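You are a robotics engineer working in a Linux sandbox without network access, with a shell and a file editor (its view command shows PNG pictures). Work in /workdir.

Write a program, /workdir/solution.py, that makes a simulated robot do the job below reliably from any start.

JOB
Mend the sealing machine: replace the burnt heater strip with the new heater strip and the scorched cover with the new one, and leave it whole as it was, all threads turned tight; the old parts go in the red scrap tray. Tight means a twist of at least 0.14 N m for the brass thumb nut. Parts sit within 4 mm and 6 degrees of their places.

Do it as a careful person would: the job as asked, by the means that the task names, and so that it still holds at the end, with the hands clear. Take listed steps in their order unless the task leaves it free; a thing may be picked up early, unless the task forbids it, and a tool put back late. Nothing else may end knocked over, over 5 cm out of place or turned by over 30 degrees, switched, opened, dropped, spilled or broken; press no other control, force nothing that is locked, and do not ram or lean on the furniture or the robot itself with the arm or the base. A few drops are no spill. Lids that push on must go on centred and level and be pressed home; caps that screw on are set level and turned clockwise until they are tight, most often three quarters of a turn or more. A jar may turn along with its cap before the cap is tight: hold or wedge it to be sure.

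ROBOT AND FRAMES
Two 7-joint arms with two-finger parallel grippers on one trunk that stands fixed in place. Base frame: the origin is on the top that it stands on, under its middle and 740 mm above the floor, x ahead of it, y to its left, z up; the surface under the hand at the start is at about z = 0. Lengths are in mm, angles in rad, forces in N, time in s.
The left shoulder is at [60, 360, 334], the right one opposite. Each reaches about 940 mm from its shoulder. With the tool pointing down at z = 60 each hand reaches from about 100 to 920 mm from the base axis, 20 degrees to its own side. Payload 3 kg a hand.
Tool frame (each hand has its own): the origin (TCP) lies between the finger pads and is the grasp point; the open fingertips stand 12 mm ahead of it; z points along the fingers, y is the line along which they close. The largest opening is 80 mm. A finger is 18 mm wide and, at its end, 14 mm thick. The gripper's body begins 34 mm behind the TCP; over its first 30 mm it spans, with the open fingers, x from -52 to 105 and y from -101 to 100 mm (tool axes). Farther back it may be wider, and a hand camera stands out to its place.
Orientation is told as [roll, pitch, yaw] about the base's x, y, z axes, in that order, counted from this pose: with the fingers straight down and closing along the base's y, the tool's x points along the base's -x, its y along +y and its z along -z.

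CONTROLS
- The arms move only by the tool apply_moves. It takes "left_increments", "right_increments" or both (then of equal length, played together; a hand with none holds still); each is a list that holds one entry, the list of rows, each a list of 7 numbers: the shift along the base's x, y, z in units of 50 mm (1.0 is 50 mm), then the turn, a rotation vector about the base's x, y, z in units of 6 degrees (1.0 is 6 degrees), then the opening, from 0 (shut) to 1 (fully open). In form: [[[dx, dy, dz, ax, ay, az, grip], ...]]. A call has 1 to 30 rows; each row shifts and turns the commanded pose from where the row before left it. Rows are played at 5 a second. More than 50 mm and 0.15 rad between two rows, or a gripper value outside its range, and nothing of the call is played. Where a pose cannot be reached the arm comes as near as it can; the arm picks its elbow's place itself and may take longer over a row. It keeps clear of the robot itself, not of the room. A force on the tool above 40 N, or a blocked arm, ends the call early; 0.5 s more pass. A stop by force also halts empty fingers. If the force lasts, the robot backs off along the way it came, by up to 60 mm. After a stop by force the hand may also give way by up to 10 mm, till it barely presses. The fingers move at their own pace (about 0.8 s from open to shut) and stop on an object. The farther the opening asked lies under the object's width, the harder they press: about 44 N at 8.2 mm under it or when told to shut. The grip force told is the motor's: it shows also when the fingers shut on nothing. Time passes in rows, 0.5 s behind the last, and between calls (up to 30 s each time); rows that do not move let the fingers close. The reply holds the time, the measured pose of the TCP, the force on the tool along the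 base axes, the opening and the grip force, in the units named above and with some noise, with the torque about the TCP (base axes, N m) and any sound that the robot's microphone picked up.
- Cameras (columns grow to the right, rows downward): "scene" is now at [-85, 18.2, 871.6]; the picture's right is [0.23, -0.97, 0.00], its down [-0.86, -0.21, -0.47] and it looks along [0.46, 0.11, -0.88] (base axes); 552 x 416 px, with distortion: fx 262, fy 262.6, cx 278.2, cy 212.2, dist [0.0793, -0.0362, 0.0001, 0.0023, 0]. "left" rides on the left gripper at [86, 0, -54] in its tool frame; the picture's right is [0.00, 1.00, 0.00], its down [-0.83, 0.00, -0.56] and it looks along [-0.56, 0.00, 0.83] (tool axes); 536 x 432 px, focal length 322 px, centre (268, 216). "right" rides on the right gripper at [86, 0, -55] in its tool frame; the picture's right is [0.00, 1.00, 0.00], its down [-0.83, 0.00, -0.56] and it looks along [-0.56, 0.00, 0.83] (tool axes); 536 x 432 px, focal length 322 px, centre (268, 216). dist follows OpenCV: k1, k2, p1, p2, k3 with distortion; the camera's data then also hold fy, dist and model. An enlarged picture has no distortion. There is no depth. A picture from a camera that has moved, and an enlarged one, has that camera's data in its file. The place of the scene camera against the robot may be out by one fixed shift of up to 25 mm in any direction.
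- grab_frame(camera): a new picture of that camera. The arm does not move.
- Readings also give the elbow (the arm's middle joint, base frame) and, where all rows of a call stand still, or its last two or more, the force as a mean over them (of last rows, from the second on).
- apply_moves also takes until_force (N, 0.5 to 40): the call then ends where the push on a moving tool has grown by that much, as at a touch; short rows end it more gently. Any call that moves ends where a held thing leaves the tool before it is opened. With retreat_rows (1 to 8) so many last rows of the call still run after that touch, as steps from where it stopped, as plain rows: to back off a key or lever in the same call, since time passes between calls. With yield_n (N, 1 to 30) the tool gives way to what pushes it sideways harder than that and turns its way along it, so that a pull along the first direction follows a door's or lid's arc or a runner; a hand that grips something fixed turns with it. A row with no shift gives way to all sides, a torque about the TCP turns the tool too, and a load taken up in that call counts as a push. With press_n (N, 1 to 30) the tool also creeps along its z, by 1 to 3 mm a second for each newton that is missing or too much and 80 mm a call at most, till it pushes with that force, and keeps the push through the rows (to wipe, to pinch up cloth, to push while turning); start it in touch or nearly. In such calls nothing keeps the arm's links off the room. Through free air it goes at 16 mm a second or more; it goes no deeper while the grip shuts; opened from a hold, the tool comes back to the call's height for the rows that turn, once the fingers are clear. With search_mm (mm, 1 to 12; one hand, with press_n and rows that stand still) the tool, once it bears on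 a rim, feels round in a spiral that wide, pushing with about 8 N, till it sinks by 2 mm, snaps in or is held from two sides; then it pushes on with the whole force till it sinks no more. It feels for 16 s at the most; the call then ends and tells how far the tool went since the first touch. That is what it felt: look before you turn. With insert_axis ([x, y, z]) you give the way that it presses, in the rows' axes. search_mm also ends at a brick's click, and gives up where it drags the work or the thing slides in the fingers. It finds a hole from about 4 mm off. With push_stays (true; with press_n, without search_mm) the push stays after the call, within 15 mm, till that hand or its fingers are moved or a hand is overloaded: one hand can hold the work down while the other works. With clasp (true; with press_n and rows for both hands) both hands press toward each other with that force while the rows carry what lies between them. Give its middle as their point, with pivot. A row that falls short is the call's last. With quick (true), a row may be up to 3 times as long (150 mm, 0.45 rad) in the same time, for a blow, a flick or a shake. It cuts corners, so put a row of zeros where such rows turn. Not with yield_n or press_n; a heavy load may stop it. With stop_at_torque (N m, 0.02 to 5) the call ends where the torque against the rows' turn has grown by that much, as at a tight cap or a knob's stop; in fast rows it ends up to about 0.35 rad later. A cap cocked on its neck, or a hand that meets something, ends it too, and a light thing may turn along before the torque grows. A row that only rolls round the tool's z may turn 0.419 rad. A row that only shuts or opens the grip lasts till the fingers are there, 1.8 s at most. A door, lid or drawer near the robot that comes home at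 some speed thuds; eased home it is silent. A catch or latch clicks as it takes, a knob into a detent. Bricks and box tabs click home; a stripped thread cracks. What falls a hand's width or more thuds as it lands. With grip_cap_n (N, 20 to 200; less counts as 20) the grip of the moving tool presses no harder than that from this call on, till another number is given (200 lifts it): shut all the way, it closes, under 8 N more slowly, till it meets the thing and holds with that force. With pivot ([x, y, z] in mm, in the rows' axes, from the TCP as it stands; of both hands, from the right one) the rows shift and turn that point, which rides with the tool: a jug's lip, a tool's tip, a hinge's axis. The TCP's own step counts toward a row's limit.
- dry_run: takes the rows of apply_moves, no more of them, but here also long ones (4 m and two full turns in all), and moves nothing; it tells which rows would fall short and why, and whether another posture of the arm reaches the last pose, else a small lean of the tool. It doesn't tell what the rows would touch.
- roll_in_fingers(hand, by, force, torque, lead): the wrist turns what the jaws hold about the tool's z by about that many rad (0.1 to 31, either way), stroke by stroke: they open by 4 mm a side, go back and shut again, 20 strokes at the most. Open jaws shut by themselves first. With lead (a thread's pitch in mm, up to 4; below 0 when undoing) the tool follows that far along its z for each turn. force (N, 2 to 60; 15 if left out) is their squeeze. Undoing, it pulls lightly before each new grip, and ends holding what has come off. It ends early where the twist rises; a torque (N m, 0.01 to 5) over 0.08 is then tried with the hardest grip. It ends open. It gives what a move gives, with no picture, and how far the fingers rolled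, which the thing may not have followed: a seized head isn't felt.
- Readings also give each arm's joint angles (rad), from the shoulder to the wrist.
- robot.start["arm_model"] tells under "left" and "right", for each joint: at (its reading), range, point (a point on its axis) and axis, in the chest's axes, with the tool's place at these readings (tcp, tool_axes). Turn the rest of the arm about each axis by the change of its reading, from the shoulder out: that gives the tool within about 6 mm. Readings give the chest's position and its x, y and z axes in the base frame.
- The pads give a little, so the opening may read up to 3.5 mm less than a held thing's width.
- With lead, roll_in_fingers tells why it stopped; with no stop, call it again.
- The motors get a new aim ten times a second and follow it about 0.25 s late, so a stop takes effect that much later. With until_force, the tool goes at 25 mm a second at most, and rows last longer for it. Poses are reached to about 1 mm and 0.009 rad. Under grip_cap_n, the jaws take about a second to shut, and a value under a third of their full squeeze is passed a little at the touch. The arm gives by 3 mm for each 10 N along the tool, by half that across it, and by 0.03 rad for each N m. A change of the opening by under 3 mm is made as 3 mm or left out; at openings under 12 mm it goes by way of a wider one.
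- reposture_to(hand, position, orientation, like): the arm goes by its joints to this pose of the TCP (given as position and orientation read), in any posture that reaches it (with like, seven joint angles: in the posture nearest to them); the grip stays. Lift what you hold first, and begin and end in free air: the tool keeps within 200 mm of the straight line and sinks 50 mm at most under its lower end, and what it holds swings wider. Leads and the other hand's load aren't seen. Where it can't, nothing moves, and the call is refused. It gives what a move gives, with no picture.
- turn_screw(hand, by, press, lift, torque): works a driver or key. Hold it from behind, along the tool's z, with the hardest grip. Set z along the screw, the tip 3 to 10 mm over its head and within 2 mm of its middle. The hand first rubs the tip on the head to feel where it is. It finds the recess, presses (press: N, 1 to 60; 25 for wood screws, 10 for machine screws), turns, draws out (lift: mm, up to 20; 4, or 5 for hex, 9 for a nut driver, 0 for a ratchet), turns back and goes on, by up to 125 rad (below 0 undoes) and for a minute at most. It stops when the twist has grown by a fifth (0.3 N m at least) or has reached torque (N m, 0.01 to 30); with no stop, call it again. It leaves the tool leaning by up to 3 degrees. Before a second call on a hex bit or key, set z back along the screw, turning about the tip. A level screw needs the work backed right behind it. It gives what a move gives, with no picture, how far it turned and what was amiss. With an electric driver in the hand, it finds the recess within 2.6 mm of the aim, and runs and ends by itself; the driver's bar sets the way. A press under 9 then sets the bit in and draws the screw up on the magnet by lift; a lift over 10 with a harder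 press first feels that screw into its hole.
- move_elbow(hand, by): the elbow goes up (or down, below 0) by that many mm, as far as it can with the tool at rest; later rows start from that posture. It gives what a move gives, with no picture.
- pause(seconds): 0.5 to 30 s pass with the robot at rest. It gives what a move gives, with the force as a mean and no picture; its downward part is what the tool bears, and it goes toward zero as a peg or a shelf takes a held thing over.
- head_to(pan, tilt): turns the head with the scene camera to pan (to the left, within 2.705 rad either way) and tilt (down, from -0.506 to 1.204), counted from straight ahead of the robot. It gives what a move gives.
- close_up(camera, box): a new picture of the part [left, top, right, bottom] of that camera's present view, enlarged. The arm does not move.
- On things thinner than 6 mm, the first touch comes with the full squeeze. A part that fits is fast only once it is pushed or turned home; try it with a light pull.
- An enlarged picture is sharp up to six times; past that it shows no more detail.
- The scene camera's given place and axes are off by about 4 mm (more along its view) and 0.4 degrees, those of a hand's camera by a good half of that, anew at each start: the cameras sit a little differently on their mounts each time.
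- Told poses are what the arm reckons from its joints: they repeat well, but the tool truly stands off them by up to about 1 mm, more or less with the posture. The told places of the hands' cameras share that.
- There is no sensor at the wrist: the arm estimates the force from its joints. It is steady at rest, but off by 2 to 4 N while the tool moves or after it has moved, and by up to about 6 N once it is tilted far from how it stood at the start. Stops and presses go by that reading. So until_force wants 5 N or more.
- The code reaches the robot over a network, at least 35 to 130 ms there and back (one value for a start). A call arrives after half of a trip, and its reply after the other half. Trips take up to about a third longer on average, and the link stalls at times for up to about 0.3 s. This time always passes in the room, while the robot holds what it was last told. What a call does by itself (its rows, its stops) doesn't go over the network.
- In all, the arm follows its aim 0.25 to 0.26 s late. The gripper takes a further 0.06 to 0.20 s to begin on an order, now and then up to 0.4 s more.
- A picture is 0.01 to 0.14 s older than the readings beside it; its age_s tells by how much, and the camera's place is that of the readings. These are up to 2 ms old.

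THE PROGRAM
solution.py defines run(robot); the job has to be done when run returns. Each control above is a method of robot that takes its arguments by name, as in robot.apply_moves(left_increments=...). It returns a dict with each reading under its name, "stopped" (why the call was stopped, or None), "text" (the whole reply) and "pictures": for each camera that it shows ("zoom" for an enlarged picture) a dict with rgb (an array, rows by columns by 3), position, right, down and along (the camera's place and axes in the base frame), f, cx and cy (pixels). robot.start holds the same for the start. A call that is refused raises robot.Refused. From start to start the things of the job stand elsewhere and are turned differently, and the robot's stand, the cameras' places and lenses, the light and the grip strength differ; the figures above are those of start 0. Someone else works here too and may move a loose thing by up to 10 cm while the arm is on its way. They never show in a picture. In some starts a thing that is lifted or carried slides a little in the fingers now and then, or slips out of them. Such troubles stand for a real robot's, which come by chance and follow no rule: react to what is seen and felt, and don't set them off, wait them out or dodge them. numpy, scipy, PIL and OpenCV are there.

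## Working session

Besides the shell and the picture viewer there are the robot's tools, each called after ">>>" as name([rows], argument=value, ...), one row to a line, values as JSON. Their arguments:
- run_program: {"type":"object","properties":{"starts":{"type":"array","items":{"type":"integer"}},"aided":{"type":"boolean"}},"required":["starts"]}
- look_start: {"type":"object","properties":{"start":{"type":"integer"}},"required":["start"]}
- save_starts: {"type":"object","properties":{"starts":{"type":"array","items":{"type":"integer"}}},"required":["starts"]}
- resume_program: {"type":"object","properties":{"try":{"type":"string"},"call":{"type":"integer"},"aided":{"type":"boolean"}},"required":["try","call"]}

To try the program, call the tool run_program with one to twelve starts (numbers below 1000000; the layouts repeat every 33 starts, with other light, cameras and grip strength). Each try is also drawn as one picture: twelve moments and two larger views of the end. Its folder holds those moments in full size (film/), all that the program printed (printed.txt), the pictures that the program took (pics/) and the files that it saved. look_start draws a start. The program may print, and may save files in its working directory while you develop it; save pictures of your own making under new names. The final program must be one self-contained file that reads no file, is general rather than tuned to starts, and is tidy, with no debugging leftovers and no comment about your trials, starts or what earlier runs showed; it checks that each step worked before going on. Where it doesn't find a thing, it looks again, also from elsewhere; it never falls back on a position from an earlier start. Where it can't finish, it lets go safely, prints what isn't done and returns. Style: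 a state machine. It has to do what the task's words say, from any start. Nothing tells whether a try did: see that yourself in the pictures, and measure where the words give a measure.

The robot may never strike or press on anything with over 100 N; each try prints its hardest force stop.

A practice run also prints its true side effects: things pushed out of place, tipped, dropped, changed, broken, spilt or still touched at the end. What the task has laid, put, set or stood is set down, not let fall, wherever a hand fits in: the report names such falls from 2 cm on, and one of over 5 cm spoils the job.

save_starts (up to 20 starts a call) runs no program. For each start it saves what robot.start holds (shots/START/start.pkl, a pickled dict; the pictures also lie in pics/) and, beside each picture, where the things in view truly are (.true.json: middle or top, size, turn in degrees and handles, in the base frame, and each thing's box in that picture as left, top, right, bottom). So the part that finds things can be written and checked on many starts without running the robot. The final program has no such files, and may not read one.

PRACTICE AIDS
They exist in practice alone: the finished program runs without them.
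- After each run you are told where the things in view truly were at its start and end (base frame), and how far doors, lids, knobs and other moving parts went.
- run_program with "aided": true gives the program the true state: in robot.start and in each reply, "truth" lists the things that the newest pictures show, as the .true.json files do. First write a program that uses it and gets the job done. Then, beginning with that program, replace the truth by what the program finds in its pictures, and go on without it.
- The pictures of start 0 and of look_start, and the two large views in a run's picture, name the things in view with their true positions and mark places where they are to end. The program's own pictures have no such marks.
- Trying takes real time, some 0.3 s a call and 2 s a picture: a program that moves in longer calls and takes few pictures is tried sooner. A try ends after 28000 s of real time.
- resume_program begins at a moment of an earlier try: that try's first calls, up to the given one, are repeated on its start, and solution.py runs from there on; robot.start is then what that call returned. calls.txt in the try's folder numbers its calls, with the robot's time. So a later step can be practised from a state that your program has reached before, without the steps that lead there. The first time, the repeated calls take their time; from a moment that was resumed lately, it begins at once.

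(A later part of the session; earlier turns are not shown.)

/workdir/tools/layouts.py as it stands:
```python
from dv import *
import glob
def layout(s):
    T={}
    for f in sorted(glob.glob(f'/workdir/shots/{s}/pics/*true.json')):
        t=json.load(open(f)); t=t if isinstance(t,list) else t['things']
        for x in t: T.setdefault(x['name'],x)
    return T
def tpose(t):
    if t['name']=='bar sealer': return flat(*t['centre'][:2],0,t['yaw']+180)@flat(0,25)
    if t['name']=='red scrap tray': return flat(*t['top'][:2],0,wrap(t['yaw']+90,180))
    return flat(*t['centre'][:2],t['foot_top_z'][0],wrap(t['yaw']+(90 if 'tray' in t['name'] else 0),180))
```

```bash
cd /workdir; cat src/h_job.py
```

```text
# ------------------------------------------------------------------------------------------------------------ the job

RUNNING_GRIP, STROKE_OPENING = 15.2, 29.0
TIGHT_TWIST = 0.14
OVERLOOK = {"left": tool_at(330, 460, 320, 0, 30), "right": tool_at(230, 40, 355, 0, 20)}
# Shifts along and across the finger pads, tried in turn where a part does not go onto its seat.
AIMS_OFF = ((0, 0), (0, 0), (1.4, 0), (-1.4, 0), (0, 1.2), (0, -1.2), (2.8, 0), (-2.8, 0))


class Mechanic(Handler):
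    """What is done to the sealer's parts."""

    def overlook(self, hand):
        """Take a hand to where it sees its side of the table; its camera is measured the first time."""
        self.use(hand)
        for shift in (0, -50, 50):
            self.go(flat(shift, shift / 2) @ OVERLOOK[hand.side], opening=FULL_OPENING)
            if hand.mount is not None or hand.calibrate():
                return
        raise Setback(f"the {hand.side} camera does not make out the fingers")

    def tray_places(self, part):
        """Places in the scrap tray with room for a part and the fingers: the cover on the left, the strip on the right.

        Those a little above the floor come last; they are for where the hand would meet the sealer.
        """
        rows = (25, 33, 15, -33) if part is OLD_COVER else (-32, -38, -24, -16, 20, 30, 38)
        play, beside = 143 - part.length / 2, part.hold.opening / 2 + 14
        outline = skin([block(both(part.length / 2), both(beside), (0, 5))])
        for rise, turn, y, x in itertools.product((0, 9), (0, 180), rows, (0, 0.5, -0.5, 1, -1)):
            place = self.at[TRAY] @ flat(x * play, y, TRAY_FLOOR + rise, turn)
            if gaps(outline, [place], self.room.things(TRAY))[0] > 1:
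                yield place

    def look_into_tray(self):
        """See where the scrap tray stands, and what should lie in it."""
        self.use(self.right)
        if not self.look_at(self.at[TRAY] @ flat(-25), 310):
            raise Setback("the right hand does not get over the scrap tray")
        view = self.look()
        for part in [TRAY, *filter(self.room.in_tray, SCRAP)]:
            self.spot(part, view)

    def scrap(self, part):
        if self.hand.load:
            self.look_into_tray()
        if not self.room.in_tray(part):
            self.take(part)
            self.put(self.tray_places(part))
            self.at[part] = level(self.at[part], TRAY_FLOOR)
        self.look_into_tray()
        if not self.room.in_tray(part):
            raise Setback(f"the {part.name} is not in the tray")

    def fit_on(self, part, above, slack):
        """Carry a part to its seat on the sealer, and lower it till it bears there. Tells whether it does."""
        hand, beside = self.hand, flat(*self.at[SEALER][:2, 1] * 25, above + 22)
        for aim_off in AIMS_OFF:
            goal = self.seat_for(hand, part) @ inv(hand.held)
            if not self.can_go(beside @ goal, then=[goal]):
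                break
            hand.raise_elbow()
            if self.spot(SEALER) > 8:
                continue
            place = self.seat_for(hand, part) @ flat(*aim_off)
            hand.move(beside @ place @ inv(hand.held))
            if self.lower_onto(place, above) < slack:
                self.let_go(place)
                return True
            hand.move(raised(hand.aim, above + 10), pace=4)
        return False

    def put_on(self, part, above, slack):
        """Bring a part onto its seat. One that does not go there as it is held is laid down, to be taken anew."""
        if not self.room.seated(part):
            self.take(part)
            if part.lie or not self.fit_on(part, above, slack):
                self.lay_down()
            else:
                self.spot(part)
        if not self.room.seated(part):
            raise Setback(f"the {part.name} does not lie on its seat")

    def over_stud(self, nut):
        """Bring the right hand over a nut's stud. Returns the yaws between which it can roll there."""
        self.use(self.right)
        hand, seat = self.right, self.room.seat(nut)
        toward_left_arm = self.left.bearing(seat) + 180
        middle = toward_left_arm if nut is LEFT_NUT else heading(seat) - 20
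        low, high = (tool_at(*seat[:2, 3], seat[2, 3] + above, middle) for above in (nut.hold.height, 46))
        self.go(high, then=[low], opening=nut.hold.opening)
        hand.raise_elbow()
        free = [min(hand.reaches([pose @ flat(yaw=-side * yaw) for yaw in range(0, 101, 5)]) for pose in (low, high))
                for side in SIDES]
        ends = [middle + side * (5 * count - 15) for side, count in zip(SIDES, free)]
        if ends[1] - ends[0] < 30:
            raise Setback(f"there is no room to turn the {nut.name}")
        return ends

    def sight_stud(self, nut, ends):
        """Look at a nut's end of the sealer from two sides, to know just where the stud is and the nut, if it is on."""
        hand, views, close_ups = self.right, [], []
        middle, half = np.mean(ends), min(np.ptp(ends) / 2, 40)
        for yaw in (middle - half, middle + half):
            hand.move(tool_at(*hand.aim[:3, 3], yaw))
            views.append(self.look())
            if not hand.load:
                u, v = views[-1].pixels(moved(self.room.seat(nut), (0, 0, 9)))
                close_ups.append(self.look([int(u - 80), int(v - 64), int(u + 80), int(v + 65)]))
        sealer = self.match(views, SEALER, self.at[SEALER])
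        if sealer.support < 0.5:
            raise Lost(SEALER, self.at[SEALER], "is not seen where it was left")
        self.room.note(SEALER, sealer.pose)
        if close_ups:
            seen = max((fit(close_ups, nut.solids, raised(self.room.seat(nut), rise), (1, 1, 0, 0, 0, 0),
                            loose=(0, 0, 0.7, 0, 0, 0)) for rise in np.linspace(0, THREAD_LENGTH, 5)),
                       key=lambda seen: seen.support)
            if seen.support < 0.4:
                raise Lost(nut, self.at[nut], "is not seen on its stud")
            self.at[nut] = seen.pose

    def get_round(self, nut):
        """Bring the open fingers round a nut on its stud. Returns the degrees that they can roll there."""
        hand = self.right
        ends = self.over_stud(nut)
        self.sight_stud(nut, ends)
        grasp = tool_at(*moved(self.at[nut], (0, 0, nut.hold.height)), np.mean(ends))
        hand.settle(raised(grasp, 22), [(0, 0, 0)], 0.3)
        hand.creep(raised(hand.aim, -22), 0)
        if hand.pose[2, 3] - grasp[2, 3] > 2.5:
            raise Setback(f"the fingers do not get round the {nut.name}")
        return np.ptp(ends)

    def gap_under(self, nut):
        return self.at[nut][2, 3] - self.room.seat(nut)[2, 3]

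    def spin(self, nut, turns, sweep_, grip=RUNNING_GRIP):
        """Turn a nut on (or off, below 0) in strokes of sweep_ degrees about the hand's present yaw."""
        hand = self.right
        strokes = int(np.ceil(360 * abs(turns) / sweep_))
        stroke = 360 * turns / strokes
        hand.play(hand.rolled(-stroke / 2, STROKE_OPENING))
        for _ in range(strokes):
            start, forth, gap = hand.aim, hand.rolled(stroke, grip), self.gap_under(nut)
            rise = np.clip(gap - THREAD_PITCH * stroke / 360, 0, THREAD_LENGTH) - gap
            back = [pose for pose, _ in reversed(forth)] + [start, raised(start, rise)]
            if hand.play([(start, grip), *forth, forth[-1], *((pose, STROKE_OPENING) for pose in back)]):
                hand.grip(STROKE_OPENING)
                raise Setback(f"the hand was stopped while turning the {nut.name}")
            self.at[nut] = raised(self.at[nut], rise)
        hand.play(hand.rolled(stroke / 2, STROKE_OPENING))

    def unscrew(self, nut):
        hand, sweep_ = self.right, self.get_round(nut)
        for turns in (max((THREAD_LENGTH - self.gap_under(nut)) / THREAD_PITCH + 0.25, 0.5), 1.0, 1.0, 2.0):
            self.spin(nut, -0.5, sweep_, grip=0)
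            self.spin(nut, -turns, sweep_)
            start = hand.aim
            if not self.close_on(nut):
                raise Setback(f"the {nut.name} is not between the fingers")
            if not hand.feel(14, 1.0, 8):
                hand.move(raised(hand.aim, 14))
                return
            hand.grip_nothing(STROKE_OPENING)
            self.at[nut] = start @ hand.held
            hand.move(start)
        raise Setback(f"the {nut.name} does not come off")

    def nut_off(self, nut):
        if self.room.seated(nut):
            self.unscrew(nut)
        if not self.room.parked(nut):
            self.take(nut)
            self.lay_down()

    def start_nut(self, nut):
        """Set the nut in the hand on its stud and run it down. Tells whether it went on."""
        hand = self.right
        for aim_off in AIMS_OFF:
            if not nut.round or tilt(pitched(180) @ hand.held) > 8:
                break
            ends = self.over_stud(nut)
            self.sight_stud(nut, ends)
            place = flat(*moved(self.room.seat(nut), (0, 0, THREAD_LENGTH)), np.mean(ends)) @ flat(*aim_off)
            if self.lower_onto(place, 13, 0.25) < 2.5:
                hand.grip_nothing(STROKE_OPENING)
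                self.at[nut] = place
                hand.move(tool_at(*hand.aim[:2, 3], place[2, 3] + nut.hold.height + 0.5, np.mean(ends)))
                self.spin(nut, THREAD_LENGTH / THREAD_PITCH + 0.25, np.ptp(ends))
                hand.move(raised(hand.aim, 30), pace=10)
                return True
            hand.move(raised(hand.aim, 18), pace=4)
        return False

    def nut_on(self, nut):
        """Bring a nut onto its stud. One that does not go there as it is held is laid down, to be taken anew."""
        if not self.room.seated(nut):
            self.take(nut)
            if not self.start_nut(nut):
                self.lay_down()
                raise Setback(f"the {nut.name} does not go onto its stud")

    def bears_twist(self, sweep_):
        """Turn the nut on in the hardest grip. It is tight once its corners force the fingers apart under twist.

        The stroke ends there, since past a corner the squeeze would turn it back.
        """
        hand, middle = self.right, self.right.aim
        hand.play(hand.rolled(-sweep_ / 2, STROKE_OPENING))
        slack, widths, twist, tight = hand.twist(), [], 0.0, False
        hand.grip(0)
        while not tight and len(widths) < sweep_ // 4:
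            hand.play(hand.rolled(4, 0) * 2)
            widths.append(hand.read("width"))
            twist = max(twist, hand.read("torque")[2] - slack)
            tight = twist > TIGHT_TWIST and widths[-1] > min(widths) + 0.5
        hand.grip(STROKE_OPENING)
        hand.move(middle)
        return tight

    def tighten(self, nut):
        """Turn a nut on till it is seen down on the strip and felt tight. Tells whether it got so."""
        for _ in range(4):
            sweep_, gap = self.get_round(nut), self.gap_under(nut)
            tight = gap < 1.5 and self.bears_twist(min(sweep_, 80))
            if not tight:
                self.spin(nut, max(gap / THREAD_PITCH, 0) + 0.5, sweep_)
            self.right.move(raised(self.right.aim, 30), pace=10)
            if tight:
                return True
        return False

    def press_frame(self):
        """Press on the frame's rails, harder and harder. Tells whether it was heard to click home."""
        hand, rails = self.right, self.room.seat(FRAME) @ tool_at(0, 0, 20)
        self.go(raised(rails, 25), then=[raised(rails, 2)], opening=29)
        hand.settle(raised(rails, 10), [(0, 0, 0)], 0.6, 3)
        hand.feel(-14)
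        hand.heard = ""
        for force in (12, 19, 24, 29):
            if "snap" not in hand.heard:
                hand.follow([hand.aim] * 8, press_n=force)
        hand.release(70)
        return "snap" in hand.heard


class Job(Mechanic):
    """The state machine. Each state is a method that returns the next state's name.

    A state that meets a setback begins anew, and skips what is already done. Where a thing has been lost, the state
    retrieve comes between. step is the last of the regular states that was begun.
    """

    def __init__(self, robot):
        super().__init__(robot)
        self.state = self.step = STEPS[0]
        self.loss = None

    def find_sealer(self):
        for hand in (self.right, self.left):
            hand.move(raised(hand.aim, max(350 - hand.aim[2, 3], 0)), opening=FULL_OPENING)
        self.overlook(self.right)
        self.find(WHOLE_SEALER, flat(250, 100, 0, 90))
        self.at[SEALER] = self.at.pop(WHOLE_SEALER)
        for part in AS_FOUND:
            self.at[part] = self.room.seat(part)
        return "find_leaflet"

    def find_leaflet(self):
        sealer, views = self.at[SEALER], [self.look()]
        self.go(tool_at(*sealer[:2, 3] + (0, 20), 380))
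        views.append(self.look())
        seen = max((fit(views, LEAFLET, sealer @ flat(x, y), (22, 14, 0, 0, 0, 9), self.room.things())
                    for x in (-20, 20, 60) for y in range(-370, -210, 25)), key=lambda seen: seen.merit)
        sure = seen.support > 0.7 and seen.spread[:2].max() < 3
        self.room.leaflet = ([LEAFLET_ROOM], seen.pose) if sure else ([BEHIND_SEALER], sealer)
        return "find_tray"

    def find_tray(self):
        beside = flat(*self.at[SEALER][:2, 3] + (30, -290))
        self.look_at(beside, 400)
        self.find(TRAY, beside)
        return "frame_off"

    def frame_off(self):
        if not self.room.parked(FRAME):
            self.take(FRAME, pull=32)
            self.lay_down()
        return "old_cover_out"

    def old_cover_out(self):
        self.scrap(OLD_COVER)
        return "right_nut_off"

    def right_nut_off(self):
        self.nut_off(RIGHT_NUT)
        return "left_nut_off"

    def left_nut_off(self):
        self.nut_off(LEFT_NUT)
        return "old_strip_out"

    def old_strip_out(self):
        self.scrap(OLD_STRIP)
        return "find_spares"

    def find_spares(self):
        self.overlook(self.left)
        self.find(NEW_STRIP, flat(300, 420, RESTS))
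        self.find(NEW_COVER, flat(300, 480, TRAY_FLOOR))
        self.at[SPARES_TRAY] = self.at[NEW_STRIP] @ inv(SPARE_RESTS[NEW_STRIP])
        return "new_strip_on"

    def new_strip_on(self):
        self.put_on(NEW_STRIP, 23, 2.5)
        return "left_nut_on"

    def left_nut_on(self):
        self.nut_on(LEFT_NUT)
        return "left_nut_tight"

    def left_nut_tight(self):
        if self.tighten(LEFT_NUT):
            return "right_nut_on"
        self.unscrew(LEFT_NUT)
        return "left_nut_on"

    def right_nut_on(self):
        self.nut_on(RIGHT_NUT)
        return "right_nut_tight"

    def right_nut_tight(self):
        if self.tighten(RIGHT_NUT):
            return "new_cover_on"
        self.unscrew(RIGHT_NUT)
        return "right_nut_on"

    def new_cover_on(self):
        self.put_on(NEW_COVER, 19, 2.5)
        return "frame_on"

    def frame_on(self):
        self.put_on(FRAME, 20, 3.5)
        return "frame_home"

    def frame_home(self):
        if self.press_frame() or not self.lift(FRAME, pull=7):
            return "inspect"
        return "frame_on"

    def inspect(self):
        self.look_into_tray()
        for part in SCRAP:
            if not self.room.in_tray(part):
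                self.scrap(part)
        self.look_at(self.at[SEALER] @ flat(0, 30, DECK), 260)
        view = self.look()
        for part in (SEALER, FRAME):
            self.spot(part, view)
        return "hands_clear" if self.room.seated(FRAME) else "frame_on"

    def hands_clear(self):
        self.go(ASIDE["right"], opening=FULL_OPENING)
        return "done"

    def retrieve(self):
        hand = self.hand
        hand.move(raised(hand.aim, max(min(50, 200 - hand.aim[2, 3]), 0)), pace=10)
        self.seek(self.loss.part, self.loss.near)
        return self.step

    def give_up(self):
        """Set down what is held, lift the hand away, and tell what is left to do."""
        hand = self.hand
        try:
            if hand.load:
                hand.creep(raised(hand.aim, -hand.aim[2, 3]), 10)
                self.let_go()
            hand.move(raised(hand.aim, max(200 - hand.aim[2, 3], 0)), pace=15, until_force=15)
        except (Setback, hand.robot.Refused) as trouble:
            print(f"While letting go: {trouble}.")
        print("Not done:", ", ".join(step.replace("_", " ") for step in STEPS[STEPS.index(self.step):]))

    def work(self):
        visits = Counter()
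        while self.state != "done":
            self.step = self.state if self.state in STEPS else self.step
            visits[self.step, self.state] += 1
            if visits[self.step, self.state] > MOST_VISITS:
                return self.give_up()
            try:
                self.state = getattr(self, self.state)()
            except Lost as loss:
                print(f"{self.state}: {loss}.")
                self.state, self.loss = "retrieve", loss
            except (Setback, self.hand.robot.Refused) as trouble:
                print(f"{self.state}: {trouble}.")
        print("The sealer is mended.")


STEPS = ("find_sealer", "find_leaflet", "find_tray", "frame_off", "old_cover_out", "right_nut_off", "left_nut_off",
         "old_strip_out", "find_spares", "new_strip_on", "left_nut_on", "left_nut_tight", "right_nut_on",
         "right_nut_tight", "new_cover_on", "frame_on", "frame_home", "inspect", "hands_clear")
MOST_VISITS = 10


def run(robot):
    Job(robot).work()
```

```bash
cd /workdir; cat tools/t_plan.py; cat tools/t_seek.py; cat tools/an.py; ls; ls tools
```

```text
# offline: planning over all layouts with a robot that always reaches
import os; os.environ['PARTS']='abcdefgh'
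from layouts import *
import time,sys
class Fake:
    Refused=ValueError
    def __init__(s): s.start={f'{h}_{k}':v for h in('left','right') for k,v in dict(position=[400,400 if h=='left' else -200,350],orientation=[0,0,0],width=80).items()}
    def dry_run(s,**k): return {'text':'ok'}
def job_at(s):
    T=layout(s); j=Job(Fake()); j.at[SEALER]=tpose(T['bar sealer']); j.at[TRAY]=tpose(T['red scrap tray'])
    for p in AS_FOUND: j.at[p]=j.room.seat(p)
    t=T['sealer leaflet']; j.room.leaflet=[LEAFLET_ROOM],flat(*t['centre'][:2],0,t['yaw']+180)
    for h in (j.left,j.right): h.mount=rigid(np.array([[0,1,0],[-.83,0,-.56],[-.56,0,.83]]).T,(86,0,-54))
    return j,T
def one(s):
    j,T=job_at(s); out=[]; cpu=[0]
    def way(h,goal,then=()):
        t=time.process_time(); w=j.room.route(h,goal,then); cpu.append(time.process_time()-t)
        if w: h.aim=goal
        return w
    def take(h,part,b=0):
        t=time.process_time(); G=list(itertools.islice(j.grasps(h,part,[j.seat_for(h,part)] if b else []),14)); cpu.append(time.process_time()-t)
        for k,(pose,g) in enumerate(G):
            if way(h,raised(pose@g,HIGH_HOVER),[backed(pose@g,LOW_HOVER),pose@g]): break
        else: out.append('NOGRASP '+part.name); raise StopIteration
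        d=(np.round(-g[0,3]-part.hold.along),np.round(g[2,3]-part.hold.height,1),np.round(np.degrees(np.arctan2(-g[0,2],-g[2,2]))-part.hold.lean),k)
        if any(d): out.append('%s%s'%(part.name,tuple(map(int,d))))
        j.at.pop(part); h.load,h.held=part,inv(g); h.aim=raised(pose@g,34); h.readings[h.side+'_width']=part.hold.width
    def done(h,place,w):
        g=gaps(moved(h.held,skin([h.load.bulk])),w,[(SHOULDERS,np.eye(4))]).min(); g<5 and out.append('brush%d'%g)
        z=max(p[2,3] for p in w); z>150 and out.append('%s:z%d'%(h.load.kind,z)); j.at[h.load]=place; h.load=None; h.aim=raised(h.aim,50)
    def put(h,places):
        for k,place in enumerate(places):
            j.hand=h; goal=j.landing(place,np.eye(4))@inv(h.held); w=way(h,raised(goal,30+h.load.length/14),[goal])
            if w:
                if k: out.append('place#%d'%k)
                return done(h,place,w)
        out.append('NOPLACE '+h.load.name); raise StopIteration
    def fit_on(h,part,above):
        turn=flat(yaw=180 if h is j.left else 0); goal=j.room.seat(part)@turn@inv(h.held)
        w=way(h,flat(*j.at[SEALER][:2,1]*25)@raised(goal,above+22),[goal])
        if not w: out.append('NOFIT %s slack %d'%(part.name,elbow_slack(h,goal))); raise StopIteration
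        done(h,j.room.seat(part),w)
    def stud(nut):
        seat=j.room.seat(nut); middle=j.left.bearing(seat)+180 if nut is LEFT_NUT else heading(seat)-20
        low,high=(tool_at(*seat[:2,3],seat[2,3]+a,middle) for a in(14,46)); w=way(j.right,high,[low])
        if not w: out.append('NOSTUD '+nut.name); raise StopIteration
        return w,low
    R,Lh=j.right,j.left
    def look(h,place,away):
        for k,p in enumerate(lookouts(h,place,away)):
            if way(h,p):
                if k: out.append('look#%d'%k)
                return
        out.append('NOLOOK')
    try:
        R.aim=OVERLOOK['right']; look(R,flat(*j.at[SEALER][:2,3]+(30,-290)),400)
        take(R,FRAME,1); put(R,j.room.rests(FRAME)); take(R,OLD_COVER); put(R,j.tray_places(OLD_COVER)); look(R,j.at[TRAY]@flat(-25),310)
        for k,nut in enumerate(NUTS):
            w,low=stud(nut); j.at.pop(nut); R.load,R.held=nut,inv(tool_at(0,0,14)); R.aim=raised(low,33); R.readings['right_width']=20; put(R,j.room.rests(nut))
        take(R,OLD_STRIP); put(R,j.tray_places(OLD_STRIP))
        if not way(R,ASIDE['right']): out.append('NOASIDE')
        Lh.aim=ASIDE['left']
        if not way(Lh,OVERLOOK['left']): out.append('NOOVERLOOK')
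        j.at[NEW_COVER]=tpose(T['new cover']); j.at[NEW_STRIP]=tpose(T['new heater strip']) if 'new heater strip' in T else j.at[NEW_COVER]@flat(0,-62,12)
        j.at[SPARES_TRAY]=j.at[NEW_STRIP]@inv(SPARE_RESTS[NEW_STRIP]); take(Lh,NEW_STRIP,1); fit_on(Lh,NEW_STRIP,23)
        if not way(Lh,ASIDE['left']): out.append('NOASIDE')
        for nut in NUTS[::-1]:
            take(R,nut); w,low=stud(nut); done(R,j.room.seat(nut),w)
        take(Lh,NEW_COVER,1); fit_on(Lh,NEW_COVER,19); take(R,FRAME,1); fit_on(R,FRAME,20)
        rails=j.room.seat(FRAME)@tool_at(0,0,20)
        if not way(R,raised(rails,25),[raised(rails,2)]): out.append('NOPRESS')
        look(R,j.at[SEALER]@flat(0,30,DECK),260)
    except StopIteration: pass
    return '%2d %s'%(s,' '.join(out))
if __name__=='__main__':
    from multiprocessing import Pool
    for r in Pool(os.cpu_count()).imap(one,[int(a) for a in sys.argv[1:]] or range(33)): print(r,flush=True)
from drops import *
import time
def looker(r,S,n):
    w=Looker.__new__(Looker); w.room=Room(); w.at=w.room.at
    for p in ALL.values(): p.assume(0)
    w.at.update({ALL[k]:q for k,q in S['at'].items()}); w.room.leaflet=[Solid(c) for c in S['leaflet'][0]],S['leaflet'][1]
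    for k in S.get('lying',[]): ALL[k].assume(1)
    for k,l in S.get('lies',{}).items(): ALL[k].assume(l if 'nut' in k or r.name>'034' else round(l/3))
    T=[t for v in r.V.values() for t in v['truth'] if t['name']=='spares tray']
    if T and SPARES_TRAY not in w.at and ('new cover' in S['at'] or 'new strip' in S['at']): w.at[SPARES_TRAY]=tpose(T[0])
    return w
_tl=Looker.try_lie; TRIED=[]; _j=Looker.judged
def tl(self,*a):
    r=_tl(self,*a); TRIED.append((r,LAST[0])); return r
LAST=[0]
def jj(self,*a):
    r=_j(self,*a); LAST[0]=r.support; return r
Looker.try_lie=tl; Looker.judged=jj
def one(k):
    r,S,ns=CASES[k]; w=looker(r,S,ns[0]); part=ALL[S['loss'][1]]; near=S['loss'][2]; t=true_of(r,S,ns); views=[]; G=[]; t0=time.process_time(); seen=None
    for n in ns[:int(os.environ.get('NV',5))]:
        v=r.view(n); v.screens+=w.room.bounds(); views.append(v); c=v.camera; place=level(flat(*(c[:3,3]+c[:3,2]*(220+.6*part.length)))@rigid(near[:3,:3]),30)
        G+=w.guesses(views,part,place)
        if len(views)>2:
            TRIED.clear(); seen=w.recognise(views,part,G); G=[seen.middle]
            if seen.sure: break
    if seen is None: return '%d few views'%k
    part.assume(seen.lie); P=rested(part,seen.pose); up=P@part.frame; c=moved(up,corners_of(part.shapes[0].solids).min(0)/2+corners_of(part.shapes[0].solids).max(0)/2)
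    pickle.dump((seen.lie,P,len(views)),open('/tmp/seek%d.pkl'%k,'wb'))
    sup=[b for a,b in TRIED if a is seen][0]; o=max([x for x in TRIED if np.linalg.norm((x[0].middle-seen.middle)[:3,3])>6 or x[0].lie!=seen.lie and min((x[0].lie-seen.lie)%4,(seen.lie-x[0].lie)%4)>0]+[(seen._replace(merit=0),0)],key=lambda x:x[0].merit)
    return 's%.2f (2nd m%.2f s%.2f l%d d%.0f) '%(sup,o[0].merit,o[1],o[0].lie,np.linalg.norm((o[0].middle-seen.middle)[:3,3]))+'%2d %s %-14s v%d sure=%d m%.2f lie%2d tilt %3.0f z%5.1f | %s %.0fs'%(k,r.name[:3]+r.name[9:],part.name,len(views),seen.sure,seen.merit,seen.lie,tilt(up),P[2,3],
        'err %s tilt %s z%s'%((c-t['centre']).round(1),t['tilt'],t['foot_top_z'][0]) if t else 'no truth',time.process_time()-t0)
CASES=[c for pat in os.environ.get('RUNS','029_start24 030* 031* 033*').split() for c in seeks(pat)]
if __name__=='__main__':
    from multiprocessing import Pool
    for o in Pool(2).imap(one,[int(a) for a in sys.argv[1:]] or range(len(CASES))): print(o,flush=True)
#!/usr/bin/env python3
"""an.py 'NNN*' : what was unusual in the logs"""
import glob,re,sys
for d in sorted(glob.glob('/workdir/runs/'+sys.argv[1]),key=lambda s:int(s.split('start')[1])):
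    out=[];state='';fits=[];shown=None;low=[]
    def say(s):
        global shown
        out.append((state+': ' if shown!=state else '')+s); shown=state
    for l in open(d+'/log.txt'):
        l=l.strip()
        if l.startswith('== STATE'): state=l.split()[2]+'@'+l.split()[4]; fits=[]
        elif l.startswith('fit '):
            m=re.match(r'fit (.*) pic (\[.*?\]) d \((.*?)\) s([\d.]+) n(\d+)',l); te=re.search(r'truth err \[(.*?)\] (\S+)',l)
            fits.append((m[1],m[2],m[3],float(m[4]),[float(x) for x in te[1].split()] if te else None))
        elif l.startswith(('SOUGHT','DROP')): say(l)
        elif l.startswith('< spot'):
            r=l.split('->')[1].split()[0]; name=' '.join(l.split('->')[0].split()[2:]); F=[f for f in fits if f[0]==name]; fits=[]
            best=max(F,key=lambda f:f[3]) if F else None
            if r=='None' or (float(r)>4 and not state.startswith(('find_'))): say('spot %s %s pic%s s%.2f TE%s'%(name,r,best and best[1],best[3] if best else 0,best and best[4]))
            elif best and (best[3]<0.7 or (best[4] and max(map(abs,best[4][:2]))>2.2)): say('weak %s pic%s s%.2f TE%s'%(name,best[1],best[3],best[4]))
        elif l.startswith('HOLD'): say(l)
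        elif l.startswith('< lower_onto'):
            if abs(float(l.split('->')[1].split()[0]))>1.6: say('lower '+l.split('->')[1].split()[0])
        elif re.match(r'< (close_in|close_on|bears_twist).*-> False',l): say(l.split('->')[0][2:].strip()+' NO')
        elif l.startswith('< over_stud'):
            a,b=map(float,re.search(r'\[(.*?)\]',l)[1].split())
            if b-a<150: say('sweep %d'%(b-a))
        elif l.startswith('PRINT') or l.startswith('REFUSED'): say('!! '+l[6:120])
        elif l.startswith('#'):
            if 'stopped in' in l and 'as much as was asked' not in l or ('reach' in l and 'move_' not in l): say(l.split()[0]+' '+re.sub(r'.*q \[.*?\]','',l).strip()[:90])
            h=re.search(r"'heard': '(.*?)'",l)
            if h and h[1] not in('snap','pop'): say(l.split()[0]+' heard '+h[1])
        elif l.startswith('END'): out.append(l[:24])
    r=[];[r.append(o) for o in out if not r or r[-1]!=o]
    print(d.split('/')[-1],' | '.join(r)[:int(sys.argv[2]) if len(sys.argv)>2 else 1500])
bak
pics
runs
shots
solution.py
src
start0
tools
an.py
build.py
bundle.py
cal.pkl
cal2.pkl
col.py
devhook.py
drops.py
dv.py
e1.py
e10.py
e11.py
e12.py
e13.py
e14.py
e15.py
e16.py
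e2.py
e3.py
e4.py
e5.py
e6.py
e7.py
e8.py
e9.py
edges.py
fing.py
fing2.py
geo1.py
geo2.py
geo3.py
geo4.py
layouts.py
lg.sh
lib.py
meas.py
mk.sh
model0.py
mont.py
off.py
ortho.py
refit.py
routes.py
sh.py
short.py
show.py
sub.py
t1.py
t_cache.py
t_drag.py
t_hold.py
t_l.py
t_nutpic.py
t_plan.py
t_reach.py
t_sd.py
t_search.py
t_seek.py
t_sf.py
t_show.py
t_sp.py
t_spot.py
t_sv.py
t_way.py
tab.py
tr.py
x_drop.py
x_fric.py
x_leaf.py
```

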